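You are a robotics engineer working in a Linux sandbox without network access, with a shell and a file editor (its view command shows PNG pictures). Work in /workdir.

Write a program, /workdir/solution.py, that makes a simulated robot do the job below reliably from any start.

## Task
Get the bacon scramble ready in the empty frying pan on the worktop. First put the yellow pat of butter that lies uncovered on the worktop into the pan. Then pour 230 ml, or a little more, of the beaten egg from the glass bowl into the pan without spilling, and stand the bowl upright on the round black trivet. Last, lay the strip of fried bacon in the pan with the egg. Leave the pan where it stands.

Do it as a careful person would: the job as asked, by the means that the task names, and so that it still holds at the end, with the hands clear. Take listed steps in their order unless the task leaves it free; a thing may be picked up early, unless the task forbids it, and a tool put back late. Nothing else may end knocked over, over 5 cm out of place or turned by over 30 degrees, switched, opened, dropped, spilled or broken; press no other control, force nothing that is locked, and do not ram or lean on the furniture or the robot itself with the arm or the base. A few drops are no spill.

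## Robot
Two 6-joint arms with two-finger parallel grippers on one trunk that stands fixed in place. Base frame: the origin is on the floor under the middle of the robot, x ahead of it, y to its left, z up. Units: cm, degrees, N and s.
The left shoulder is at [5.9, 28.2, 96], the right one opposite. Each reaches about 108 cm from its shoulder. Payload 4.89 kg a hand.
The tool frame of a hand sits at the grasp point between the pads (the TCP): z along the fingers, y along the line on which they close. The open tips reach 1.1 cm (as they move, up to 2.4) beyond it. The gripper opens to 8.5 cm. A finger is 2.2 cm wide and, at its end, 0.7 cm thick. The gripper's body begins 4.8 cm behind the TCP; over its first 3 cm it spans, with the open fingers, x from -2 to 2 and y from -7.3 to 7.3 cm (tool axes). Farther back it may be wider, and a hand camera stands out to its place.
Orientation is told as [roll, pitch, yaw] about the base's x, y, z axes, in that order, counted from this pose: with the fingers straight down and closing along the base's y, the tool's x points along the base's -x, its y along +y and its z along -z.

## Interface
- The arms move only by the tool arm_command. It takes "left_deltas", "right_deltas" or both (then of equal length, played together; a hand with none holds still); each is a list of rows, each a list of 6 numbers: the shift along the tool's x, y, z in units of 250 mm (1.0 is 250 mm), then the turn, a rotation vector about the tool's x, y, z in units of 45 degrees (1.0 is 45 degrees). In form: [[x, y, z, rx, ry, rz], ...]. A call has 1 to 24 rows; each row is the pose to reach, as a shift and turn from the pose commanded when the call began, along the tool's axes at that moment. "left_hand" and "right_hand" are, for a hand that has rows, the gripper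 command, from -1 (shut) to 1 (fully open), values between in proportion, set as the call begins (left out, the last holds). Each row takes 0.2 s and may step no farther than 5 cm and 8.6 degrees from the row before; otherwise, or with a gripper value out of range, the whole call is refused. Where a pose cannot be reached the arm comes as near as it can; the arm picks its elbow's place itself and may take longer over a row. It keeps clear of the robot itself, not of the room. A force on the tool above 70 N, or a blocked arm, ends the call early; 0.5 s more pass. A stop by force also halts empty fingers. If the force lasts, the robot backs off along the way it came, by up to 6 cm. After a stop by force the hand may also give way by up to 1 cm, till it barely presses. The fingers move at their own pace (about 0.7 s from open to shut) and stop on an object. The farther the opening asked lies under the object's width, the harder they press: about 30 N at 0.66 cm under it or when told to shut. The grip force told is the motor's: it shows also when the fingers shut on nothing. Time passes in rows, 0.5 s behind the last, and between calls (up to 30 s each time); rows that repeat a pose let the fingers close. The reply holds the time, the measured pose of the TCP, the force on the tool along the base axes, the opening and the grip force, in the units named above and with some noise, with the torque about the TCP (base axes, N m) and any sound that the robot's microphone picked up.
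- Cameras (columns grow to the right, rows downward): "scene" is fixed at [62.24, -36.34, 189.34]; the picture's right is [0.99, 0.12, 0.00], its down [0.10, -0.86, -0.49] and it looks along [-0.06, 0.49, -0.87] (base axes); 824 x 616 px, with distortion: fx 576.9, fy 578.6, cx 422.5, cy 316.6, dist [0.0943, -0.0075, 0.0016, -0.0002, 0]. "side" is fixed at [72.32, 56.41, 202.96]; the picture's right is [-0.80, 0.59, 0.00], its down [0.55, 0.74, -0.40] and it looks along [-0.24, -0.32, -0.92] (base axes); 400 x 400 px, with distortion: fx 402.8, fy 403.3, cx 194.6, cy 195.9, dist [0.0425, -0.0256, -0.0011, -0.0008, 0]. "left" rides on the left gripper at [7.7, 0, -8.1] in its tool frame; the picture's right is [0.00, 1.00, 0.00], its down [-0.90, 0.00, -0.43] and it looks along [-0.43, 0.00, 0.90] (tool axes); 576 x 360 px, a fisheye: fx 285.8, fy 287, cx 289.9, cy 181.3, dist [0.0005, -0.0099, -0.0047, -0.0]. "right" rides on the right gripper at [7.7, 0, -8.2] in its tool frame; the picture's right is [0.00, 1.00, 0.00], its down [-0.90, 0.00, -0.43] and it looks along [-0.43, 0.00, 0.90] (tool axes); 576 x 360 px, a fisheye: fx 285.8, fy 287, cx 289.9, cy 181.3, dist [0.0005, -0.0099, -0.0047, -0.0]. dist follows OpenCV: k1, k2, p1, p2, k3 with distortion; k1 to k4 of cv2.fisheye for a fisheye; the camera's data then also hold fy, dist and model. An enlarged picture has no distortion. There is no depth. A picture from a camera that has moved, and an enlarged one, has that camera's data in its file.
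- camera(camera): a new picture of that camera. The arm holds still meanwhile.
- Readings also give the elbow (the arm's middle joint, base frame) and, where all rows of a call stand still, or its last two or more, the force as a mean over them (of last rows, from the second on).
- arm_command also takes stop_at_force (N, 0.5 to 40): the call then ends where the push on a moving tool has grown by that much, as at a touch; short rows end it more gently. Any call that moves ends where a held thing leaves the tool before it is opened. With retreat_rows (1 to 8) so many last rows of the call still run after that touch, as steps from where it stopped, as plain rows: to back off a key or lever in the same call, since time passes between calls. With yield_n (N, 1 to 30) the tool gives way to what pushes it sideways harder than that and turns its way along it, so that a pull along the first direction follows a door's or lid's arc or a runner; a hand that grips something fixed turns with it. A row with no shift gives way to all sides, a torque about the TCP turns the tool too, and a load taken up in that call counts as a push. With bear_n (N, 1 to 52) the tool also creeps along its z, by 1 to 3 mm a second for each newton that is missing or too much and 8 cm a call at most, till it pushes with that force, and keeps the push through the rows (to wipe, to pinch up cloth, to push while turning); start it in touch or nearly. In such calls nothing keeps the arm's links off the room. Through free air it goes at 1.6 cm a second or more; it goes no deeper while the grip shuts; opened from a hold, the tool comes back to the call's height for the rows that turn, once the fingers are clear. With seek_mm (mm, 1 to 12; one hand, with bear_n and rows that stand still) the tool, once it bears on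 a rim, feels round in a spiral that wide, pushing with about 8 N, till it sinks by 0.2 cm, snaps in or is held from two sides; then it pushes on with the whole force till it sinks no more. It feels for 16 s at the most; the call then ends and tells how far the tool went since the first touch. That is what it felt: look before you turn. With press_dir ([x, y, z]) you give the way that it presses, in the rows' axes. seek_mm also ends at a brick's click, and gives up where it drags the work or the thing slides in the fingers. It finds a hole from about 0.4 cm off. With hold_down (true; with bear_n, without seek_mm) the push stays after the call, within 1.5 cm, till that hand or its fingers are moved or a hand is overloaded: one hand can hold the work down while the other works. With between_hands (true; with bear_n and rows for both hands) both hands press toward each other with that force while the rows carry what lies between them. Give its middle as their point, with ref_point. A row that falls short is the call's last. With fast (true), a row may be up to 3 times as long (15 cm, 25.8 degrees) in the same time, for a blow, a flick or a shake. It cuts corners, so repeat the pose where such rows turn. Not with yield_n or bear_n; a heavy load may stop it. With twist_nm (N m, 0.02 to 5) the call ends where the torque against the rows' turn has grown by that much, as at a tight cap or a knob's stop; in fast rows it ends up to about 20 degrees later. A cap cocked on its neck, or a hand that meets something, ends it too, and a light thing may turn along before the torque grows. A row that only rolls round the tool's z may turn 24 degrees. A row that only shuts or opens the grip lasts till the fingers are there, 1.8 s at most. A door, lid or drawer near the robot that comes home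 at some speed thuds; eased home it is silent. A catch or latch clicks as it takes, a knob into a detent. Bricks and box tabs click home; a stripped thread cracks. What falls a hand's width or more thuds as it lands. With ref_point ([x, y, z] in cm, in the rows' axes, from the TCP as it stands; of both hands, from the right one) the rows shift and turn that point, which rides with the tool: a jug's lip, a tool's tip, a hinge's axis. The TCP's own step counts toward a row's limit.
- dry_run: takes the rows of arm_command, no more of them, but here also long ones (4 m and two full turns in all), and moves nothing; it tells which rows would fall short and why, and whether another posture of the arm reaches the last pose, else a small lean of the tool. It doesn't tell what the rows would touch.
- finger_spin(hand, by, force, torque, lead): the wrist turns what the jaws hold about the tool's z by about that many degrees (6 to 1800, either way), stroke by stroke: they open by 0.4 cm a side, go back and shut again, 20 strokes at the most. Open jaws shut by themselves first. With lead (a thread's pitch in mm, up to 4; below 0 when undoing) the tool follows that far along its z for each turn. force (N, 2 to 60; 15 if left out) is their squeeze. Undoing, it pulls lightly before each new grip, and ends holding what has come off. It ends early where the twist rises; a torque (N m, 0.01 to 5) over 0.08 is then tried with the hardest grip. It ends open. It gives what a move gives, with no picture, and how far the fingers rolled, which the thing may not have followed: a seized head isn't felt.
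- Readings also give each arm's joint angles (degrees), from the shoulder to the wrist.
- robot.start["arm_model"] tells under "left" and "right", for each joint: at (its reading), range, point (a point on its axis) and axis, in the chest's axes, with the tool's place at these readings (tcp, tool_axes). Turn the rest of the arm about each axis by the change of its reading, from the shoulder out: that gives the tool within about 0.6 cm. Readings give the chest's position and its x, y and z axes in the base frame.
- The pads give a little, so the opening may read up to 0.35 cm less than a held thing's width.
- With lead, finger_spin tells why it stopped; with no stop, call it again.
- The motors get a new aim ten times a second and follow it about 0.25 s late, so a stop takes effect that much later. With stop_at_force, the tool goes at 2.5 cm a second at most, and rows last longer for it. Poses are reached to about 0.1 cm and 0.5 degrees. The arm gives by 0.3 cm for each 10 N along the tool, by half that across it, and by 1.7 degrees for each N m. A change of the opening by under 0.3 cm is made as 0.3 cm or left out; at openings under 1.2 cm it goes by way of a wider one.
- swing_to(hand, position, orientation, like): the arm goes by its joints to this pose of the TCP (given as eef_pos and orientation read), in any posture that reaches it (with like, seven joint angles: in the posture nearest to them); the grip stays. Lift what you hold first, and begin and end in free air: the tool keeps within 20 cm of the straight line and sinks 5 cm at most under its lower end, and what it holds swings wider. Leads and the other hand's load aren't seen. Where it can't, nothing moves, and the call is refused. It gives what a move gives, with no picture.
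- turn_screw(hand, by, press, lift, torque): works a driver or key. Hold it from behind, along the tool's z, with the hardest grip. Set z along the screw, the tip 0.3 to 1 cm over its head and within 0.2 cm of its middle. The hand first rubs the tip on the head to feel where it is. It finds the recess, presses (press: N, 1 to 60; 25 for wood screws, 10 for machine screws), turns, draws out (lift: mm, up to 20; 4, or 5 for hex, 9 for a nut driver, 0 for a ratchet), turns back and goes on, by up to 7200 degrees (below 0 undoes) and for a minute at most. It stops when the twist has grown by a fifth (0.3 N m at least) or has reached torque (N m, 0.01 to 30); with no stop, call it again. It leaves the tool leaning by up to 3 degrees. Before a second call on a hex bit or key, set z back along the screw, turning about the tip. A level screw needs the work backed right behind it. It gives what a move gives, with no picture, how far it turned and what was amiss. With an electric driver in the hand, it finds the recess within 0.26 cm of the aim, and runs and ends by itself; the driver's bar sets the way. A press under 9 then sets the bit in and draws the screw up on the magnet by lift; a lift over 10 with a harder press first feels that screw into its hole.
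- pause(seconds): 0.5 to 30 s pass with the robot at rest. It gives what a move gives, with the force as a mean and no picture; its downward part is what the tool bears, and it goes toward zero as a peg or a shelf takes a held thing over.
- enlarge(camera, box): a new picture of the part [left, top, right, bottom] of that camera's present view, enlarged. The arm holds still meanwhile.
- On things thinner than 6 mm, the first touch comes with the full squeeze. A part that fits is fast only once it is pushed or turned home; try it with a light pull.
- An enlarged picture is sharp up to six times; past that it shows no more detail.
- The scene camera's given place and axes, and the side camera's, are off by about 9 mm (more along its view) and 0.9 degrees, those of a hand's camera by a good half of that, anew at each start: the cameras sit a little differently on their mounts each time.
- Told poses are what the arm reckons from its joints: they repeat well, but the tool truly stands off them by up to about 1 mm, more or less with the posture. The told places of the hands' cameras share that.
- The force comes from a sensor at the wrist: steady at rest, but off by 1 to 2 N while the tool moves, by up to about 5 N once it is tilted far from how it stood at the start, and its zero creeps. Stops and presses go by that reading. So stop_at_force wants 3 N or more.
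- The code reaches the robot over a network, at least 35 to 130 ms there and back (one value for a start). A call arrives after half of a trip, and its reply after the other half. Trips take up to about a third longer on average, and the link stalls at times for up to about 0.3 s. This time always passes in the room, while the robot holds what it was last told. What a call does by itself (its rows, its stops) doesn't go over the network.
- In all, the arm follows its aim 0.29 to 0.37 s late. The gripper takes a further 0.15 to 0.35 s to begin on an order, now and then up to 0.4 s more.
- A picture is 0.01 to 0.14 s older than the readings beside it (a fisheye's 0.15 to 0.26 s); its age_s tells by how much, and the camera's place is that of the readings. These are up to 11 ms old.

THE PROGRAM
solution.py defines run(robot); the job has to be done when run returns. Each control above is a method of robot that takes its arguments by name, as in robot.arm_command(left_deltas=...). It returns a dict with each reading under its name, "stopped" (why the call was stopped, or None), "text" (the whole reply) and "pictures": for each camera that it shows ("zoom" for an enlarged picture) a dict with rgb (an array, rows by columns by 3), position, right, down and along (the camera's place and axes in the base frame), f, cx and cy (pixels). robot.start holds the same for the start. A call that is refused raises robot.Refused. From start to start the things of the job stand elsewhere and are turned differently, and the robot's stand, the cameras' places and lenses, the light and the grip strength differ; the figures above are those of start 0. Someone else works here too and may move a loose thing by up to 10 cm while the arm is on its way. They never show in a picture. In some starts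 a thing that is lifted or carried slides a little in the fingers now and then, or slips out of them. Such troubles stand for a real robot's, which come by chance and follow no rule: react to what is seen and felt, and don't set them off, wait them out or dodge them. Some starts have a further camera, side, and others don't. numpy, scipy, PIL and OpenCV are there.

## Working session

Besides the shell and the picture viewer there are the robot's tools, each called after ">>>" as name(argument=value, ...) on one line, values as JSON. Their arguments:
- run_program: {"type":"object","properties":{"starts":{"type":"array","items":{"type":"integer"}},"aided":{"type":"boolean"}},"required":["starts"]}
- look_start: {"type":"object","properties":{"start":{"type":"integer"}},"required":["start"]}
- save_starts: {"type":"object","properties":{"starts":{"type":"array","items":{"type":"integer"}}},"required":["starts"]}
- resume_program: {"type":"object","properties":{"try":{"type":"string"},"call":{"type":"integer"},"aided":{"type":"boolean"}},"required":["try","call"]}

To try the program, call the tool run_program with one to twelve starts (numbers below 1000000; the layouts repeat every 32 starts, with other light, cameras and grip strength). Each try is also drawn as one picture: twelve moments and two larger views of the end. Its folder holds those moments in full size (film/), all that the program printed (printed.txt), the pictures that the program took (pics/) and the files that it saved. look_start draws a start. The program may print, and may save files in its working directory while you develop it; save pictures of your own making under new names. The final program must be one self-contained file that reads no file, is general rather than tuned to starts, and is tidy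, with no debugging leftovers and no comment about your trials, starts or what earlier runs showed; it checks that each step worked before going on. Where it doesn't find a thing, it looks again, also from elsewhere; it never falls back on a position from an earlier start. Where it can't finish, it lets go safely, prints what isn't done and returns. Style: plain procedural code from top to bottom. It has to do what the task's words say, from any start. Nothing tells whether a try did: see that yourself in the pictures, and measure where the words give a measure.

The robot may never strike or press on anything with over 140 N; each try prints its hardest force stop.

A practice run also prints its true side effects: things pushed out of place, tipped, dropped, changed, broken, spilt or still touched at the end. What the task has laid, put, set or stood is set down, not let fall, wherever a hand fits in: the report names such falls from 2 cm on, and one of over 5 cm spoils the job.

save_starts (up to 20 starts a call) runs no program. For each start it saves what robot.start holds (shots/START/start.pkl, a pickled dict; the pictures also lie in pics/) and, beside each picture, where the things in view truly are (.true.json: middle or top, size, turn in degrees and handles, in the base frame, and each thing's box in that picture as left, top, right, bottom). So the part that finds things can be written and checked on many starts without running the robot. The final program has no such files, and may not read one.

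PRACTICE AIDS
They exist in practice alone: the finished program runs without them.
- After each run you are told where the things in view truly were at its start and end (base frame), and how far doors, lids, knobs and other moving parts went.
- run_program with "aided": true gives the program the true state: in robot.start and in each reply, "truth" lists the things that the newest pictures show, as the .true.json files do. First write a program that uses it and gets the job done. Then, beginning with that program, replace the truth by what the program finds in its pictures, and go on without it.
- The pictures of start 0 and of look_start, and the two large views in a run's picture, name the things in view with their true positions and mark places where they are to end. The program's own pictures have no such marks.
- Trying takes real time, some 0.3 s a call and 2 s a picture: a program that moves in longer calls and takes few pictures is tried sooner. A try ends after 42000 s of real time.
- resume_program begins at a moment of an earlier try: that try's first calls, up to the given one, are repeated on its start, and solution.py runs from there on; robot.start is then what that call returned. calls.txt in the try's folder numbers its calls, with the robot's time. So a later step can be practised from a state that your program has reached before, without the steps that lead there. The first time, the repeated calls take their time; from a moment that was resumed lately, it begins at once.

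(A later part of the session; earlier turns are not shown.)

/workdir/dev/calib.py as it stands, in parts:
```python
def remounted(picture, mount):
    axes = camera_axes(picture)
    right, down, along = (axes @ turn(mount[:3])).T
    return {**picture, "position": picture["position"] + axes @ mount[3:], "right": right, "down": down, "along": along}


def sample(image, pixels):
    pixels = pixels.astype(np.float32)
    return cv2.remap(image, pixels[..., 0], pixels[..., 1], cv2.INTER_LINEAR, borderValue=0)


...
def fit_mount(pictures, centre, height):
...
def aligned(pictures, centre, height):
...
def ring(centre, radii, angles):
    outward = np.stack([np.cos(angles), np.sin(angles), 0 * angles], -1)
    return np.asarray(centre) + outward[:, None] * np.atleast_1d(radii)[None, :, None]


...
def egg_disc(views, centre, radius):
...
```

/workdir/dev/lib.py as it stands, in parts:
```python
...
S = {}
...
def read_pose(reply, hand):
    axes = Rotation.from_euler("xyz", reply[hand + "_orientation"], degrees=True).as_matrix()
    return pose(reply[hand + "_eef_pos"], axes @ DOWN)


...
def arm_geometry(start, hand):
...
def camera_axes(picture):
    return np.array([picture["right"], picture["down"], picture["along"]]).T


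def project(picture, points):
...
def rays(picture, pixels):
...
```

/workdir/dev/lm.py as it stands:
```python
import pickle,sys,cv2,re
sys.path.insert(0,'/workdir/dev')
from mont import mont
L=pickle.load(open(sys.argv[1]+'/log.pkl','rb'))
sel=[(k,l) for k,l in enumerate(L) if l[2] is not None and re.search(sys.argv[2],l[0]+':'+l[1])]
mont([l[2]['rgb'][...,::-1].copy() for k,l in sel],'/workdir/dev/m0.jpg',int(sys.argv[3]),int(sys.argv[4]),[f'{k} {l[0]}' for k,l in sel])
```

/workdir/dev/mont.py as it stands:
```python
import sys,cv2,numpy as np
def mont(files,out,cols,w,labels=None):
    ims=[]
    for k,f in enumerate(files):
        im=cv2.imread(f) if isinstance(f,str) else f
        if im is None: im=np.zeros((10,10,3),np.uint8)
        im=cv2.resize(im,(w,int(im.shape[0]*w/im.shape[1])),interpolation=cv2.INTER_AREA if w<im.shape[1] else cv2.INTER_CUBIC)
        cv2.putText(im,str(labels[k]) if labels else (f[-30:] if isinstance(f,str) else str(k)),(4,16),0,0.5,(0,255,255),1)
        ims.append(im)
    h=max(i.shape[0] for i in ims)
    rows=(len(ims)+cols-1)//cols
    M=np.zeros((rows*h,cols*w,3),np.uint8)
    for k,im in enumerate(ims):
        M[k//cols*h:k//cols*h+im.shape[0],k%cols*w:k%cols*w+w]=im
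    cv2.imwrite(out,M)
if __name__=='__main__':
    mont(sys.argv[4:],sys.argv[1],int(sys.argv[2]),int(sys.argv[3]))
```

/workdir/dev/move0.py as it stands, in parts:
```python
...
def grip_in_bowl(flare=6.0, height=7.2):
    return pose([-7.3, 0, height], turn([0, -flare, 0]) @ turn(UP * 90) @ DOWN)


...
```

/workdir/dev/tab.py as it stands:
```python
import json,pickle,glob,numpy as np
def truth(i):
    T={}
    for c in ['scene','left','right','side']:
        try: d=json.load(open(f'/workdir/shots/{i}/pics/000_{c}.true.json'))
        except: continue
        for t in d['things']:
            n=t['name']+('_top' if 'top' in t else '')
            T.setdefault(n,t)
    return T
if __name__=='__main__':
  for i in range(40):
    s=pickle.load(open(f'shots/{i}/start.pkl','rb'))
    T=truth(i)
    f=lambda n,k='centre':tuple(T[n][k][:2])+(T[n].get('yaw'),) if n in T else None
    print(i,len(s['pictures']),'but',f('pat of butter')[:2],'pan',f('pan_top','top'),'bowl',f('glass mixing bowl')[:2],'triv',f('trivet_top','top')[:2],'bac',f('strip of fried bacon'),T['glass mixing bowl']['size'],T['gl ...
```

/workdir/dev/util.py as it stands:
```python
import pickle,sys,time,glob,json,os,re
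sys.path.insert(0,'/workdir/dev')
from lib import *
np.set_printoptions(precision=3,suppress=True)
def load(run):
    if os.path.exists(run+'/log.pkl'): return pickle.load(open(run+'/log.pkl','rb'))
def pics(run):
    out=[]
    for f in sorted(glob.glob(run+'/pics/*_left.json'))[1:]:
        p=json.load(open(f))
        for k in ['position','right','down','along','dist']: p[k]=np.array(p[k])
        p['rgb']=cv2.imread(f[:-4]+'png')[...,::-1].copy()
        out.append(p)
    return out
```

View /workdir/dev/m0.jpg

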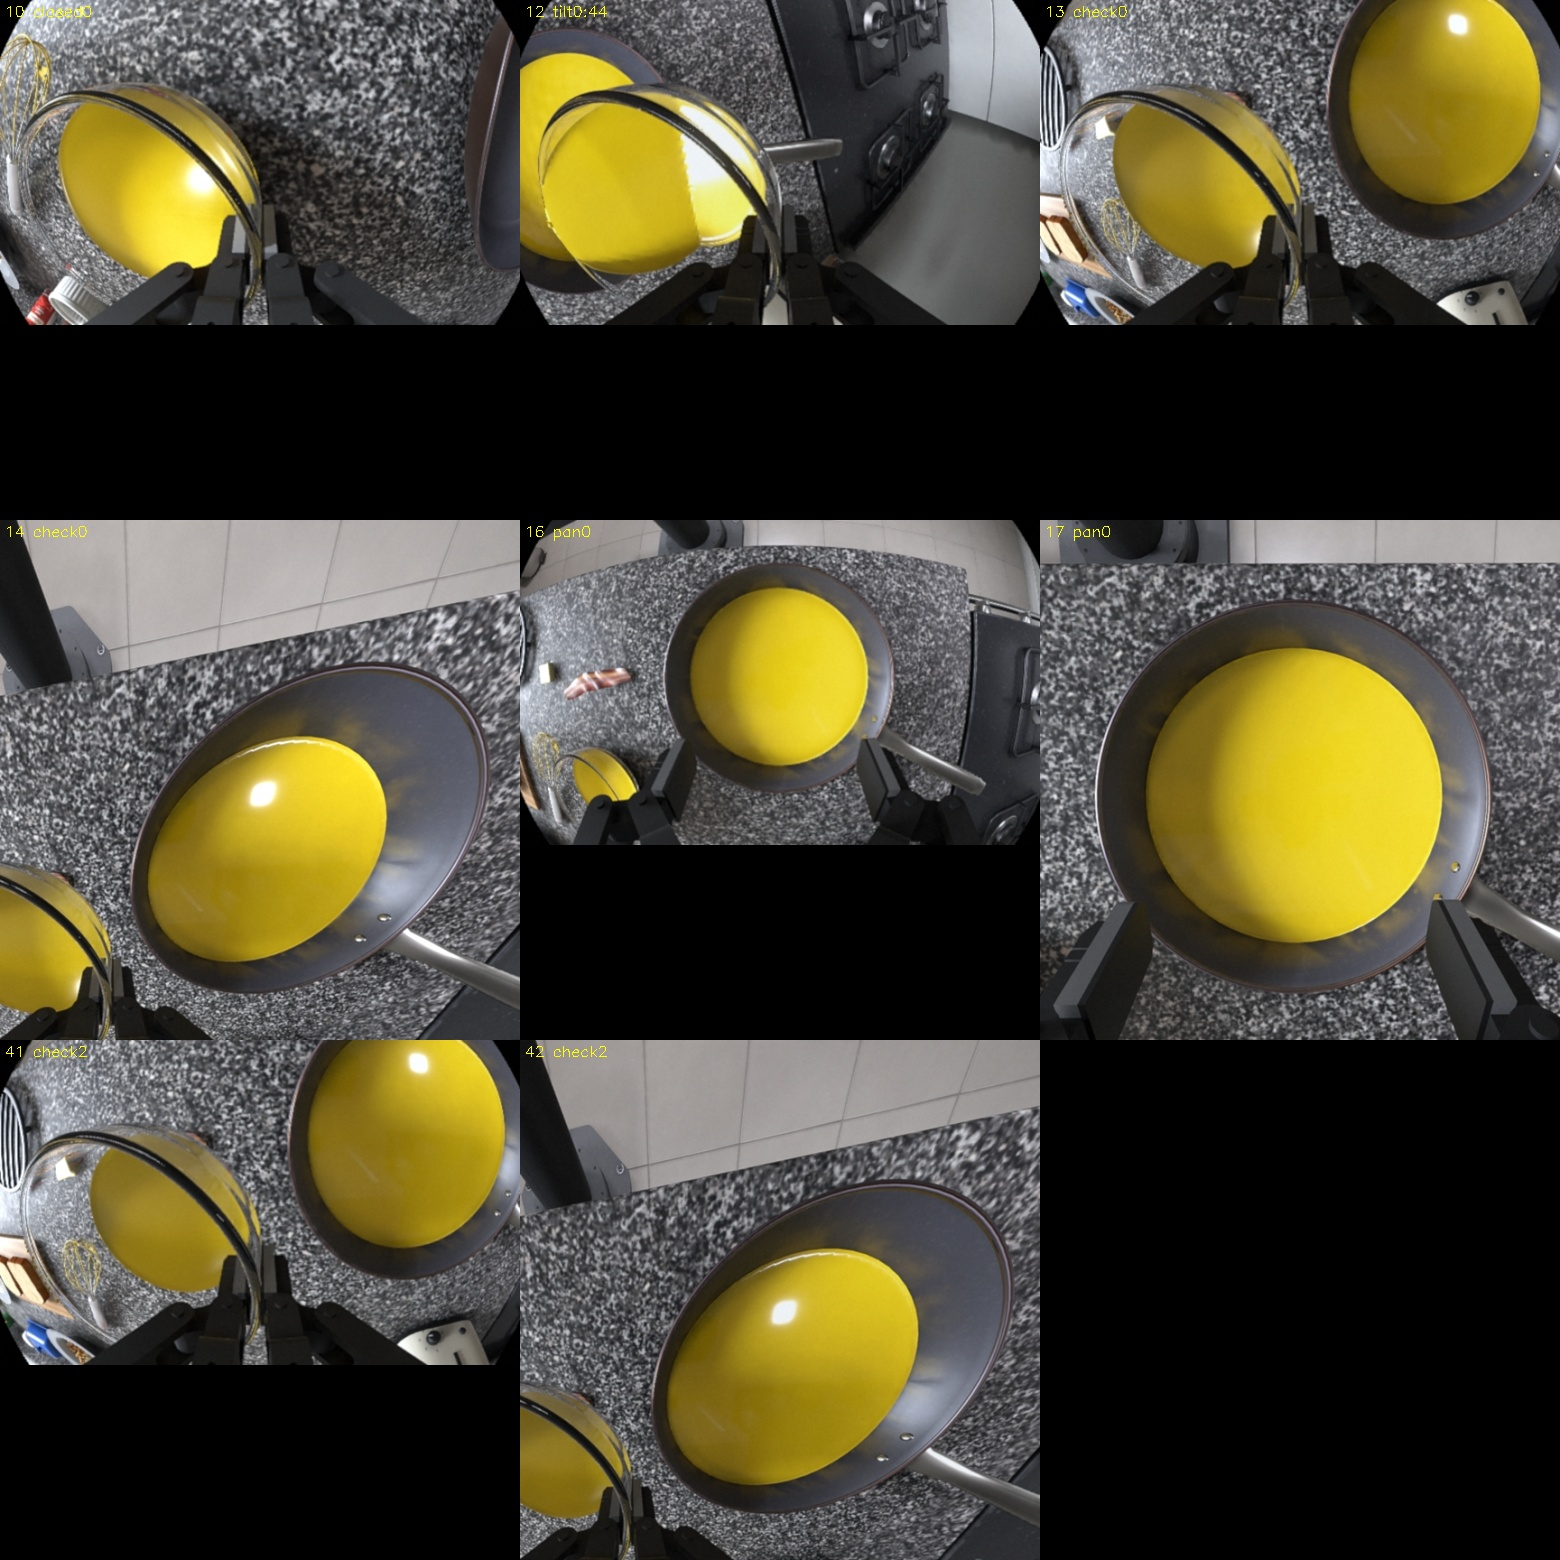

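```bash
cd /workdir && for r in 007_start0 007_start29; do echo $r; cut -c1-110 runs/$r/printed.txt | head -24; done; for r in 005_start0 005_start6 005_start29; do echo $r; cut -c1-100 runs/$r/printed.txt | grep TR | awk '{printf "%s %s %s %s %s %s| ", $2,$3,$4,$5,$6,$7} END{print ""}' | cut -c1-1500; done; head -c 600 runs/007_start0/calls.txt
```

```text
007_start0
TR lift t54 d[0.0 -0.0 0.0] tilt0 w0.52 f29 Fz-8.7 |
TR check t57 d[-0.0 0.1 0.0] tilt1 w0.52 f29 Fz-7.9 |
TR pan t87 d[0.1 -0.0 -0.0] tilt0 w0.52 f29 Fz-8.5 |
TR 25 t89 d[0.0 -0.0 0.1] tilt25 w0.52 f28 Fz-6.9 |
TR tilt40 t95 d[0.0 -0.1 0.0] tilt40 w0.52 f29 Fz-5.4 |
TR back t104 d[0.1 0.0 -0.7] tilt1 w0.52 f28 Fz-7.3 |
TR check t108 d[0.1 -0.1 -1.3] tilt1 w0.44 f28 Fz-7.9 |
TR above t140 d[0.3 -0.0 -2.3] tilt0 w0.36 f27 Fz9.4 |
007_start29
TR lift t48 d[-0.1 0.0 -0.1] tilt1 w0.53 f38 Fz-8.8 |
TR check t50 d[-0.0 -0.0 -0.0] tilt1 w0.53 f38 Fz-8.4 |
TR pan t82 d[0.1 -0.1 -0.0] tilt0 w0.53 f37 Fz-8.2 |
TR 25 t85 d[0.0 -0.1 -0.0] tilt25 w0.53 f38 Fz-8.8 |
TR tilt40 t91 d[0.0 -0.1 -0.1] tilt40 w0.53 f38 Fz-7.2 |
TR back t100 d[0.1 -0.1 0.0] tilt0 w0.53 f37 Fz-6.7 |
TR check t104 d[0.0 -0.0 0.0] tilt0 w0.53 f38 Fz-6.7 |
TR above t139 d[-0.0 -0.0 -0.0] tilt0 w0.53 f37 Fz-6.1 |
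TR lift t168 d[-0.0 0.0 0.1] tilt1 w0.53 f38 Fz-7.1 |
TR check t170 d[0.1 0.1 -1.7] tilt1 w0.55 f37 Fz-6.8 |
TR pan t202 d[0.2 0.0 -1.8] tilt2 w0.55 f37 Fz-7.3 |
TR 25 t205 d[0.2 -0.1 -1.9] tilt25 w0.55 f38 Fz-7.4 |
TR tilt52 t211 d[0.2 -0.0 -1.8] tilt52 w0.53 f37 Fz-5.9 |
TR back t220 d[0.2 0.0 -2.1] tilt1 w0.53 f37 Fz-4.8 |
005_start0

005_start6

005_start29

1 3.9 s arm_command
2 7.7 s arm_command
3 8.8 s pause
4 8.8 s camera
5 12.7 s arm_command
6 13.7 s pause
7 13.8 s camera
8 17.6 s arm_command
9 21.4 s arm_command
10 22.5 s pause
11 22.6 s camera
12 26.0 s arm_command
13 27.1 s pause
14 27.1 s camera
15 32.5 s arm_command
16 32.6 s camera
17 34.5 s arm_command
18 34.6 s camera
19 40.3 s arm_command
20 41.4 s pause
21 41.4 s camera
22 41.5 s enlarge
23 42.4 s arm_command
24 43.4 s pause
25 43.5 s camera
26 43.5 s enlarge
27 44.4 s arm_command
28 45.4 s pause
29 45.5 s camera
30 45.5 s enlarge
31 47.4 s arm_command
32 50.4 s arm_command
33 51.9 
```

```bash
cd /workdir && for r in 005_start0 005_start6 005_start29; do echo $r; grep -v '^$' runs/$r/printed.txt | cut -c1-130 | head -14; done; python3 dev/lm.py runs/007_start0 'closed0|tilt0|check0:left|lost|cupboard' 3 520
```

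```text
005_start0
down 33.4 [58.02, 0.02, 93.65] [-0.4, 0.1, 6.1] F [-0.6, 0.3, -0.1] T [-0.02, -0.09, 0.01] w 4.63 0.0 None
  ask 3.33 37.1 3.35 0.7 None
  ask 3.30 41.0 3.33 1.7 None
up 42.7 [58.01, -0.05, 105.94] [0.1, -0.4, 6.1] F [-0.2, -0.3, -0.3] T [0.04, -0.03, -0.02] w 3.33 1.6 None
over 46.2 [67.91, 37.88, 106.01] [0.3, 0.1, 6.1] F [0.0, -0.9, -0.4] T [0.15, 0.0, -0.01] w 3.33 1.4 None
over 47.7 [67.7, 37.88, 95.02] [-0.2, 0.1, 5.6] F [-0.2, -0.8, 0.1] T [0.1, -0.03, 0.01] w 3.33 1.9 None
over 48.7 [67.81, 37.89, 94.1] [-0.2, 0.0, 6.1] F [0.1, -0.2, -0.1] T [0.03, 0.02, 0.02] w 3.33 1.8 None
W0 empty 73.7 [74.37, 16.32, 98.23] [-5.9, -0.4, 29.9] meanF [-0.38, -0.06, 0.1] T [0.06, -0.04, 0.02] w 4.0 0.0 R [-0.27, 0.43, 0
W0 lifted 79.2 [74.32, 16.44, 105.14] [-6.4, 0.1, 30.3] meanF [0.22, -0.34, -8.59] T [0.5, 0.34, -0.02] w 0.44 27.7 R [-0.27, 0.44
W0 before 91.6 [73.48, 46.35, 109.96] [21.8, 0.4, -50.0] meanF [0.09, -0.36, -7.48] T [0.35, -0.32, 0.01] w 0.44 27.4 R [-0.29, 0.
W0 tilt42 98.6 [71.86, 45.1, 111.67] [36.2, -0.4, -50.0] meanF [0.54, -0.46, -6.5] T [0.24, -0.07, 0.08] w 0.44 27.7 R [-0.28, 0.4
W0 tilt42 100.2 [71.86, 45.1, 111.67] [36.2, -0.4, -50.0] meanF [0.57, -0.45, -6.37] T [0.21, -0.06, 0.06] w 0.44 28.0 R [-0.28, 0
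W0 tilt42 101.7 [71.86, 45.1, 111.67] [36.2, -0.4, -50.0] meanF [0.56, -0.44, -6.33] T [0.2, -0.05, 0.05] w 0.44 28.2 R [-0.29, 0.
W0 after 108.0 [73.4, 46.4, 109.98] [21.8, -0.1, -50.0] meanF [0.33, 0.17, -6.69] T [0.25, -0.23, -0.01] w 0.44 27.7 R [-0.72, 0.1
005_start6
down 35.2 [58.01, 0.1, 93.57] [0.4, -0.2, 6.0] F [0.1, -0.7, 0.0] T [0.08, 0.01, 0.02] w 4.64 0.1 None
  ask 3.33 39.2 3.36 1.3 None
up 41.0 [58.02, -0.01, 106.05] [0.1, -0.1, 6.0] F [0.0, -1.2, -0.9] T [0.15, 0.0, 0.02] w 3.36 0.4 None
over 44.6 [65.8, 41.25, 105.86] [-0.2, 0.1, 6.0] F [0.0, -1.3, -0.6] T [0.2, 0.0, 0.01] w 3.36 0.6 None
over 46.1 [65.73, 41.24, 95.0] [-0.2, 0.1, 6.0] F [-0.5, -0.1, 0.3] T [0.02, -0.09, 0.02] w 3.36 0.8 None
over 47.2 [65.84, 41.15, 94.0] [0.3, 0.2, 6.0] F [-0.1, -0.6, -0.5] T [0.1, -0.03, 0.01] w 3.36 1.2 None
W0 empty 73.5 [74.36, 16.34, 98.2] [-6.1, -0.1, 29.8] meanF [-0.1, -0.34, 0.01] T [0.09, 0.02, 0.01] w 4.03 0.1 R [-0.29, -0.13, -
W0 lifted 78.7 [74.32, 16.33, 103.6] [-6.4, 0.0, 29.8] meanF [0.14, 0.02, -1.13] T [-0.05, 0.01, 0.0] w 0.0 19.4 R [-0.39, -0.2, 0
W0 before 91.3 [71.43, 49.69, 110.01] [22.0, -0.1, -50.1] meanF [-1.1, -1.92, 0.42] T [0.24, -0.14, 0.01] w 0.0 19.0 R [-0.01, -0.
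W0 tilt45 98.4 [69.51, 48.02, 111.89] [38.8, 0.0, -50.2] meanF [-1.5, -2.81, 1.17] T [0.27, -0.11, 0.05] w 0.0 18.9 R [-0.08, -0.5
W0 tilt45 100.0 [69.51, 48.02, 111.89] [38.8, 0.0, -50.2] meanF [-1.54, -2.82, 1.14] T [0.22, -0.06, 0.06] w 0.0 19.3 R [-0.07, -0
W0 tilt45 101.6 [69.51, 48.02, 111.89] [38.8, 0.0, -50.2] meanF [-1.5, -2.8, 1.17] T [0.25, -0.12, 0.05] w 0.0 18.9 R [-0.09, -0.5
W0 after 108.0 [71.41, 49.76, 110.02] [22.0, -0.1, -50.2] meanF [-0.76, -1.66, 0.31] T [0.2, -0.08, 0.03] w 0.0 18.9 R [-0.09, -0.
W0 above 120.0 [74.32, 16.42, 100.89] [-6.1, -0.1, 30.0] meanF [-3.99, 2.43, 22.97] T [-0.05, 0.25, -0.1] w 0.0 18.7 R [-0.46, -0.
005_start29
down 36.4 [58.06, -0.03, 93.55] [0.1, -0.2, 6.0] F [0.1, -0.3, 0.6] T [0.02, -0.01, 0.01] w 4.64 0.3 None
  ask 3.33 40.6 3.37 0.7 None
  ask 3.30 45.2 3.37 0.3 None
  ask 3.27 49.7 3.32 2.1 None
up 51.7 [58.02, -0.04, 106.01] [-0.1, 0.1, 6.0] F [-0.3, 0.1, 0.1] T [-0.01, -0.04, -0.01] w 3.32 1.8 None
over 55.2 [64.11, 38.24, 106.02] [-0.1, 0.1, 6.0] F [-0.2, 0.0, 0.0] T [0.02, -0.05, -0.01] w 3.32 2.3 None
over 56.8 [64.27, 38.25, 95.07] [0.0, 0.1, 6.0] F [-0.1, -0.3, 0.0] T [0.03, -0.03, 0.01] w 3.32 1.3 None
over 58.1 [64.21, 38.15, 93.98] [0.0, -0.4, 6.0] F [-0.3, -0.2, 0.8] T [-0.01, -0.06, 0.02] w 3.32 1.9 None
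W0 empty 85.9 [74.31, 16.34, 98.17] [-5.8, 0.0, 30.0] meanF [-0.68, -0.08, 0.45] T [0.05, -0.1, 0.03] w 4.0 0.1 R [-0.03, -0.34, 0
W0 lifted 92.0 [74.29, 16.41, 105.2] [-6.5, 0.1, 30.3] meanF [0.37, 0.0, -8.88] T [0.54, 0.41, -0.05] w 0.44 36.7 R [0.01, -0.3, 0
W0 before 106.1 [69.87, 46.68, 110.0] [21.8, 0.1, -50.0] meanF [-0.26, 0.64, -8.82] T [0.29, -0.39, 0.0] w 0.35 35.7 R [0.04, -0.1
W0 tilt42 113.4 [68.23, 45.41, 111.69] [36.0, -0.1, -50.0] meanF [-0.81, 0.48, -6.96] T [0.17, -0.28, -0.05] w 0.35 35.5 R [0.03, 
W0 tilt42 115.0 [68.23, 45.4, 111.69] [36.0, -0.1, -50.0] meanF [-0.78, 0.47, -6.8] T [0.13, -0.27, -0.07] w 0.35 35.5 R [0.01, -0
W0 tilt42 116.7 [68.23, 45.4, 111.69] [36.0, -0.1, -50.0] meanF [-0.8, 0.47, -6.71] T [0.12, -0.24, -0.06] w 0.35 35.8 R [0.04, -0
```

View /workdir/dev/m0.jpg

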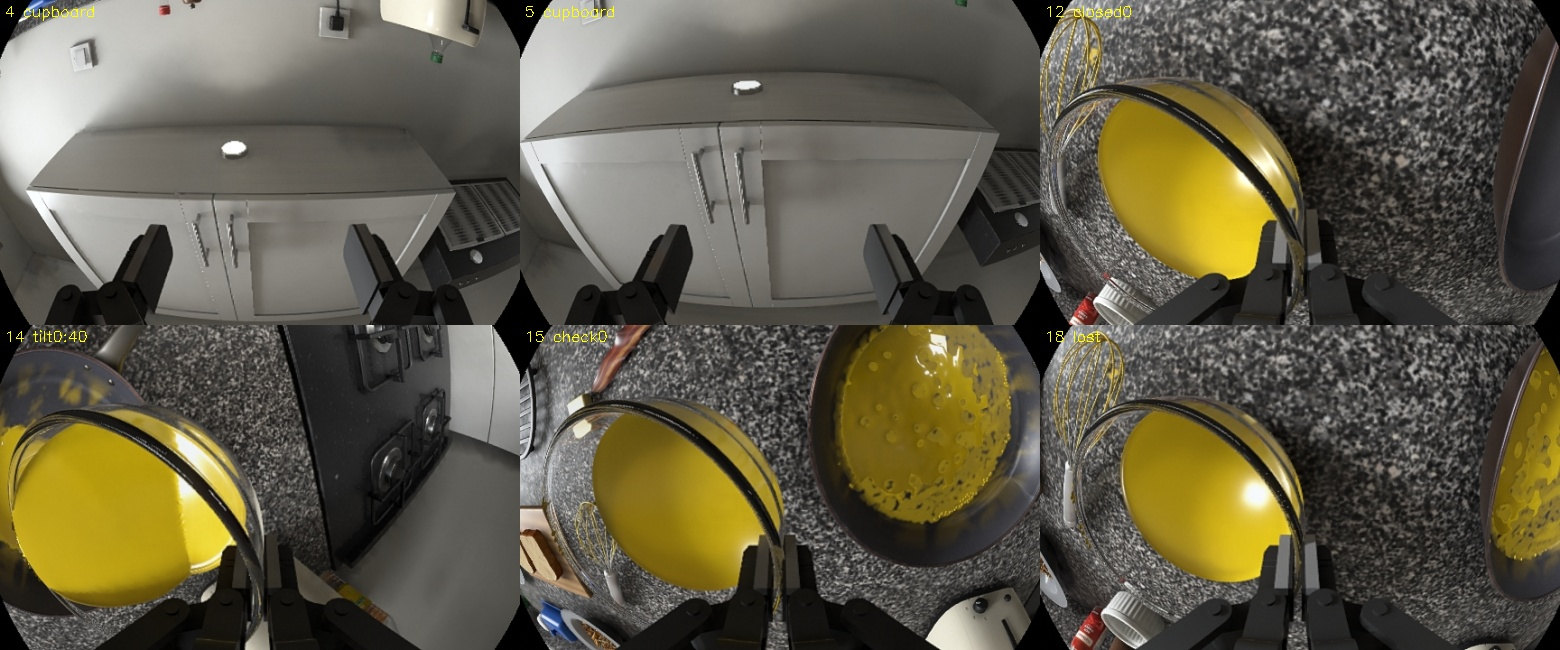

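```bash
cd /workdir && cat > dev/a7.py <<'EOF'
from util import *
from tab import truth
for run,st in [('007_start11',11),('007_start29',29),('007_start0',0)]:
    L=load('../runs/'+run); T=truth(st)
    t0=time.time()
    mount,H,n,res=fit_mount([p for t,c,p,_ in L if t=='calib'],[52,10],91.0)
    print(run,'mount',mount,'H',round(H,3),n,round(res,4),round(time.time()-t0,1))
    for k in range(5):
        P=[remounted(p,mount) for t,c,p,_ in L if t==f'bowl{k}' and c=='left']
        if not P: continue
        R=[r for t,c,p,r in L if t==f'bowl{k}' and c=='left']
        b=[x for x in R[0]['truth'] if x['name']=='glass mixing bowl'][0]['centre']
        d0,n0,r0=egg_disc(P,[b[0],b[1],93.5],6.8)
        V=aligned(P,b,H)
        d,n,r=egg_disc(V,d0[:3],d0[3])
        Z=[]
        for (t,c,p,_),v,v0 in zip([l for l in L if l[0]==f'bowl{k}' and l[1]=='zoom'],V,[p for t,c,p,_ in L if t==f'bowl{k}' and c=='left']):
            rot=camera_axes(v)@camera_axes(v0).T
            Z.append({**p,'position':v['position'],'right':rot@p['right'],'down':rot@p['down'],'along':rot@p['along']})
        dz,nz,rz=egg_disc(Z,d[:3],d[3])
        print(k,b,'raw h %.3f r %.3f | al h %.3f r %.3f res %.3f n %d| zoom h %.3f r %.3f res %.3f'%(d0[2]-H,d0[3],d[2]-H,d[3],r,n,dz[2]-H,dz[3],rz), d[:2], S['align'][:2])
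EOF
cd dev && cat base.py calib.py > lib.py && python3 a7.py
```

```text
007_start11 mount [-0.137  0.192  0.44   0.328 -0.543 -0.936] H 90.947 466 0.0092 0.5
0 [76.5, 12.1, 94.8] raw h 3.861 r 7.157 | al h 3.919 r 7.128 res 0.017 n 540| zoom h 3.951 r 7.112 res 0.011 [76.435 12.034] (328, 0.004968267263753212)
1 [76.6, 12.1, 94.8] raw h 2.589 r 6.935 | al h 2.536 r 6.942 res 0.016 n 523| zoom h 2.558 r 6.928 res 0.013 [76.458 12.024] (334, 0.0044793099689890425)
2 [76.7, 12.1, 94.8] raw h 1.909 r 6.582 | al h 1.777 r 6.611 res 0.012 n 540| zoom h 1.786 r 6.603 res 0.009 [76.567 12.003] (348, 0.005012753005928516)
3 [76.8, 12.1, 94.8] raw h 1.285 r 6.320 | al h 1.254 r 6.319 res 0.011 n 540| zoom h 1.232 r 6.304 res 0.007 [76.643 11.951] (362, 0.005395233513965536)
4 [76.9, 12.1, 94.8] raw h 0.759 r 6.015 | al h 0.705 r 6.014 res 0.010 n 540| zoom h 0.703 r 5.999 res 0.006 [76.736 12.032] (370, 0.0056250595020372884)
007_start29 mount [ 0.215 -0.007 -0.365  0.091 -0.26   0.04 ] H 91.056 397 0.0128 0.4
0 [78.0, 10.0, 94.8] raw h 3.816 r 7.216 | al h 3.941 r 7.117 res 0.019 n 540| zoom h 3.957 r 7.094 res 0.014 [77.744  9.866] (421, 0.00606687267298156)
1 [78.0, 10.0, 94.8] raw h 2.588 r 7.175 | al h 2.875 r 7.066 res 0.008 n 540| zoom h 2.804 r 7.075 res 0.006 [78.091  9.817] (438, 0.006850724836411359)
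007_start0 mount [-0.07   0.288  0.26   0.202 -0.63   0.06 ] H 90.859 484 0.01 0.4
0 [78.0, 10.0, 94.8] raw h 2.873 r 7.167 | al h 3.164 r 7.052 res 0.010 n 522| zoom h 3.153 r 7.045 res 0.008 [77.934 10.031] (417, 0.005637195205391521)
```

```bash
cd /workdir/dev && cat > a8.py <<'EOF'
from util import *
from tab import truth
run,st='007_start11',11
L=load('../runs/'+run); T=truth(st)
mount,H,n,res=fit_mount([p for t,c,p,_ in L if t=='calib'],[52,10],91.0)
def zoomed(z,plain):
    v=remounted(plain,mount); rot=camera_axes(v)@camera_axes(plain).T
    return {**z,'position':v['position'],'right':rot@z['right'],'down':rot@z['down'],'along':rot@z['along']}
def get(tag):
    a=[p for t,c,p,_ in L if t==tag and p is not None]
    return remounted(a[0],mount),zoomed(a[1],a[0])
pan=np.array(T['pan_top']['top']); print(pan,T['frying pan'])
ims=[]
for tag in ['pan0','check0']:
    p,z=get(tag)
    ang=np.radians(np.arange(0,360,0.25)); rad=np.arange(12.2,14.2,0.0125)
    px=project(z,ring([pan[0],pan[1],95.8],rad,ang))
    ims.append(sample(z['rgb'],px).transpose(1,0,2))
for k in range(4):
    V=[get(f'pan{k}')[1],get(f'check{k}')[1]]
    print(k,egg_disc(V,[pan[0],pan[1],92.2],11.2))
cv2.imwrite('m0.jpg',np.clip(np.vstack(ims)[...,::-1]*1.6,0,255).astype(np.uint8))
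EOF
python3 a8.py
```

```text
[59.5 40.5 91.4] {'name': 'frying pan', 'centre': [63.9, 49.0, 95.2], 'size': [45.3, 26.2, 8.3], 'yaw': 63.0, 'tilt': 0, 'foot_top_z': [91.0, 99.3], 'handles': [[70.9, 62.8, 97.8]], 'box': [408, 119, 563, 283]}
0 (array([59.575, 40.408, 92.003, 11.145]), 283, 0.009858727321020666)
1 (array([59.58 , 40.415, 92.252, 11.301]), 296, 0.01468275768782501)
2 (array([59.573, 40.42 , 92.433, 11.371]), 310, 0.01702254939466119)
3 (array([59.568, 40.416, 92.577, 11.429]), 317, 0.015407277783472395)
```

View /workdir/dev/m0.jpg

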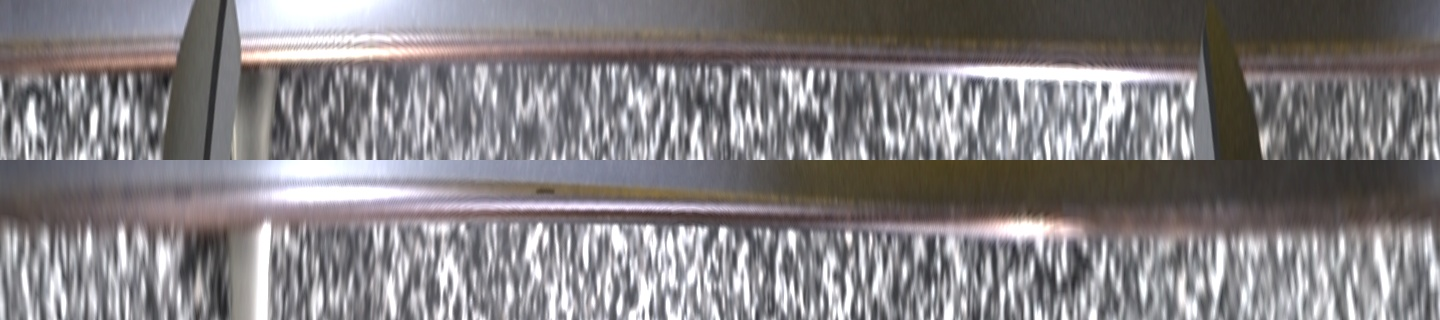

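```bash
cd /workdir
cd dev && cat tab.py | head -20 && cat > v1.py <<'EOF'
from util import *
ims=[]
for st in [1,14,23]:
    s=pickle.load(open(f'../shots/{st}/start.pkl','rb'))
    print(st,s['left_eef_pos'],s['left_orientation'],s['right_eef_pos'],s['right_orientation'],list(s['pictures']))
    x,y=np.meshgrid(np.arange(105,25,-0.2),np.arange(75,-60,-0.2),indexing='ij')
    g=np.stack([x,y,0*x+92],-1)
    ims.append(np.hstack([sample(s['pictures'][c]['rgb'],project(s['pictures'][c],g)) for c in ['scene','right']]))
cv2.imwrite('m0.jpg',np.vstack(ims)[...,::-1])
EOF
python3 v1.py
```

```text
import json,pickle,glob,numpy as np
def truth(i):
    T={}
    for c in ['scene','left','right','side']:
        try: d=json.load(open(f'/workdir/shots/{i}/pics/000_{c}.true.json'))
        except: continue
        for t in d['things']:
            n=t['name']+('_top' if 'top' in t else '')
            T.setdefault(n,t)
    return T
if __name__=='__main__':
  for i in range(40):
    s=pickle.load(open(f'shots/{i}/start.pkl','rb'))
    T=truth(i)
    f=lambda n,k='centre':tuple(T[n][k][:2])+(T[n].get('yaw'),) if n in T else None
    print(i,len(s['pictures']),'but',f('pat of butter')[:2],'pan',f('pan_top','top'),'bowl',f('glass mixing bowl')[:2],'triv',f('trivet_top','top')[:2],'bac',f('strip of fried bacon'),T['glass mixing bowl']['size'],T['glass mixing bowl']['foot_top_z'][0])
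1 [40.03, 25.39, 127.75] [0.0, 0.0, 0.0] [38.63, -3.7, 118.45] [0.0, 0.0, 0.0] ['scene', 'right', 'left', 'side']
14 [43.1, 19.75, 127.03] [0.0, 0.0, 0.0] [36.91, -12.05, 127.05] [0.0, 0.0, 0.0] ['scene', 'right', 'left', 'side']
23 [44.17, 34.48, 128.37] [0.0, -0.1, 0.3] [38.59, -4.61, 128.08] [0.0, 0.0, -0.1] ['scene', 'right', 'left', 'side']
```

View /workdir/dev/m0.jpg

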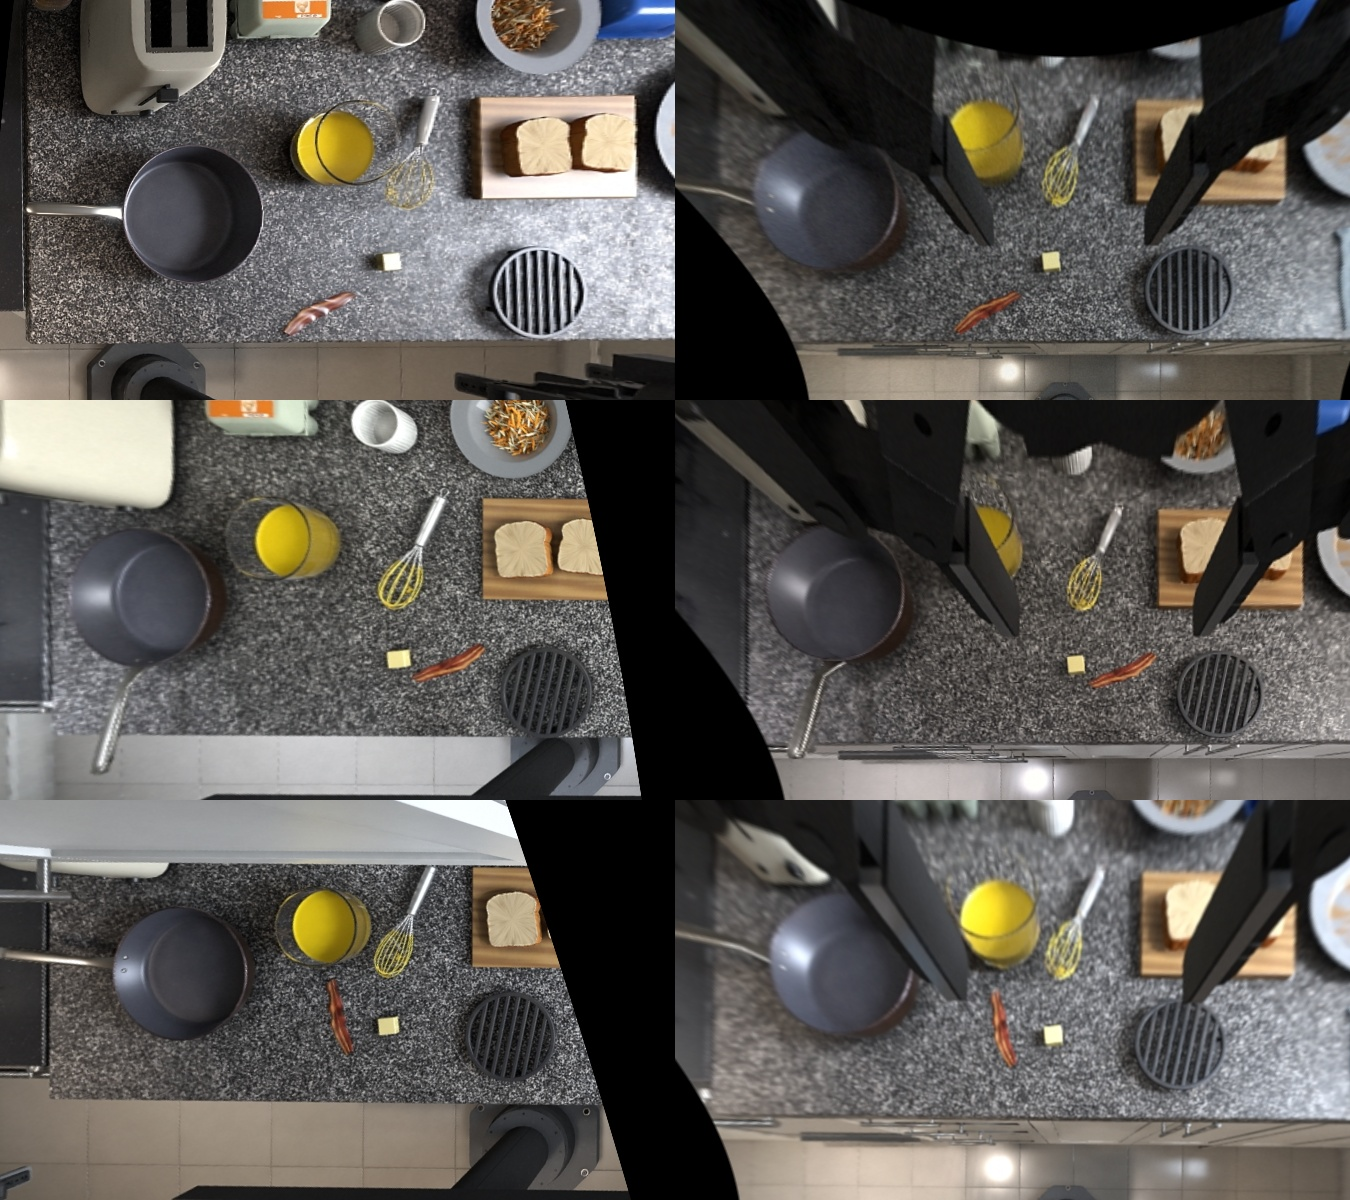

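```bash
cd /workdir/dev && cat > a9.py <<'EOF'
from util import *
from tab import truth
L=load('../runs/007_start0')
P=[remounted(p,np.array([-0.07,0.288,0.26,0.202,-0.63,0.06])) for t,c,p,_ in L if t=='cupboard']
k=576/520
def tri(a,b):
    A=np.zeros((3,3));B=np.zeros(3)
    for p,q in zip(P,(a,b)):
        d=rays(p,[np.array(q)*k])[0];M=np.eye(3)-np.outer(d,d);A+=M;B+=M@p['position']
    return np.linalg.solve(A,B)
print([p['position'] for p in P])
for n,a,b in [('left corner',(28,188),(3,138)),('right corner',(453,192),(477,131)),('door gap',(212,194),(199,122)),('lamp',(234,149),(227,87)),('handle',(231,216),(220,150)),('back right',(405,128),(385,86))]:
    print(n,tri(a,b))
s=pickle.load(open('../shots/0/start.pkl','rb'))
print(arm_geometry(s,'left'))
for i in range(32):
    T=truth(i); print(i,T['glass mixing bowl']['centre'][:2],T['pan_top']['top'][:2],T['trivet_top']['top'][:2],T['pat of butter']['centre'][:2],int(T['frying pan']['yaw']),end=' | ' if i%2==0 else '\n')
print(list(truth(0)))
EOF
python3 a9.py
```

```text
[array([ 48.647,  15.241, 108.364]), array([ 48.785,  15.243, 125.522])]
left corner [ 86.524 -51.947 143.881]
right corner [ 86.329  62.478 144.148]
door gap [ 88.667   4.55  145.044]
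lamp [105.193   7.797 144.355]
handle [ 86.475   8.331 149.47 ]
back right [108.153  51.79  141.137]
{'base': array([ 6.01, 42.  , 96.  ]), 'upper': np.float64(42.505127123586526), 'fore': np.float64(39.19607051417527), 'offset': np.float64(-13.404380000000002), 'spoke': np.float64(9.997064266773128), 'hand': np.float64(24.20903127831212), 'range': array([[-170.,  170.],
       [ -95.,  112.],
       [   2.,  164.],
       [ -66.,  273.],
       [-170.,  170.],
       [-175.,  175.]])}
0 [78.0, 10.0] [63.3, 37.9] [52.3, -18.6] [58.0, 0.0] 121 | 1 [74.9, 12.3] [62.4, 40.6] [46.8, -27.7] [53.0, 0.0] 88
2 [73.0, 5.0] [51.7, 34.4] [46.1, -20.8] [53.0, -5.0] 90 | 3 [83.4, 17.1] [68.0, 40.0] [58.2, -21.2] [58.0, 5.0] 90
4 [78.0, 5.0] [68.0, 30.0] [51.4, -39.1] [58.0, -5.0] 90 | 5 [79.5, 14.8] [58.4, 38.2] [47.5, -23.3] [53.0, -5.0] 91
6 [78.0, 10.0] [61.3, 41.2] [54.1, -27.4] [58.0, 0.0] 74 | 7 [78.0, 5.0] [68.0, 31.1] [49.4, -19.9] [58.0, -5.0] 179
8 [75.4, 9.2] [59.2, 35.7] [49.7, -35.6] [53.0, -5.0] 100 | 9 [71.0, 17.2] [50.3, 44.9] [44.4, -31.7] [53.0, 5.0] 60
10 [72.4, 12.6] [68.9, 40.2] [50.1, -39.5] [58.0, 0.0] 91 | 11 [76.5, 12.1] [59.5, 40.5] [51.9, -15.6] [58.0, 0.0] 63
12 [76.5, 16.1] [57.0, 43.2] [53.9, -27.9] [53.0, 0.0] 98 | 13 [78.0, 15.0] [54.6, 45.0] [51.2, -18.0] [58.0, 5.0] 63
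14 [75.9, 12.8] [64.9, 40.2] [46.6, -34.7] [53.0, -5.0] 175 | 15 [78.0, 10.0] [68.0, 35.0] [51.8, -42.8] [58.0, 0.0] 90
16 [78.0, 5.0] [71.5, 35.8] [51.1, -19.4] [58.0, -5.0] 93 | 17 [74.0, 16.7] [68.0, 40.0] [53.8, -29.7] [58.0, 5.0] 90
18 [73.0, 15.0] [63.0, 40.0] [46.1, -30.1] [53.0, 5.0] 90 | 19 [67.6, 8.0] [63.3, 35.1] [46.3, -43.4] [53.0, -5.0] 85
20 [85.7, 26.2] [63.0, 40.0] [49.0, -13.2] [53.0, 5.0] 90 | 21 [73.0, 5.0] [63.0, 30.0] [44.4, -21.9] [53.0, -5.0] 90
22 [78.0, 10.0] [68.0, 35.0] [52.1, -40.5] [58.0, 0.0] 90 | 23 [78.0, 10.0] [68.6, 38.5] [56.2, -24.9] [58.0, 0.0] 83
24 [86.0, 15.8] [60.2, 29.8] [56.3, -34.7] [58.0, -5.0] 102 | 25 [73.2, 7.0] [63.0, 30.0] [47.2, -40.4] [53.0, -5.0] 90
26 [72.3, 17.4] [68.0, 40.0] [49.2, -14.1] [58.0, 5.0] 90 | 27 [78.0, 10.0] [72.0, 42.3] [52.6, -33.9] [58.0, 0.0] 178
28 [73.0, 15.0] [63.0, 40.0] [51.8, -33.7] [53.0, 5.0] 90 | 29 [78.0, 10.0] [59.7, 38.2] [53.0, -13.2] [58.0, 0.0] 100
30 [73.0, 10.0] [66.4, 38.4] [50.6, -26.9] [53.0, 0.0] -175 | 31 [72.0, 13.0] [62.1, 37.7] [43.1, -14.1] [48.0, 0.0] 89
['pat of butter', 'pan_top', 'glass mixing bowl', 'frying pan', 'trivet_top', 'strip of fried bacon', 'trivet']
```

```bash
cd /workdir/dev
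cat > a10.py <<'EOF'
from util import *
from tab import truth
exec(open('move0.py').read())
M={'007_start11':[-0.137,0.192,0.44,0.328,-0.543,-0.936],'007_start29':[0.215,-0.007,-0.365,0.091,-0.26,0.04],'007_start0':[-0.07,0.288,0.26,0.202,-0.63,0.06]}
G=grip_in_bowl(5.5,6.4)
ims=[]
for run,tags in [('007_start11',['closed0','check0','closed3','check3']),('007_start29',['closed1','lost'])]:
    L=load('../runs/'+run)
    for t,c,p,r in L:
        if c=='left' and t in tags:
            v=remounted(p,np.array(M[run])); B=read_pose(r,'left')@np.linalg.inv(G)
            im=p['rgb'][60:,:340,::-1].copy(); im=cv2.resize(im,None,fx=1.5,fy=1.5,interpolation=cv2.INTER_CUBIC)
            pts=ring([0,0,7.3],7.5,np.radians(np.arange(0,360,6)))[:,0]@B[:3,:3].T+B[:3,3]
            for k,(u,w) in enumerate(project(v,pts)): cv2.circle(im,(int(u*1.5),int((w-60)*1.5)),1,(0,0,255) if k%15 else (0,255,0),-1)
            ims.append(im)
cv2.imwrite('m0.jpg',np.vstack([np.hstack(ims[:3]),np.hstack(ims[3:6])]))
EOF
python3 a10.py
```

```text
(no output)
```

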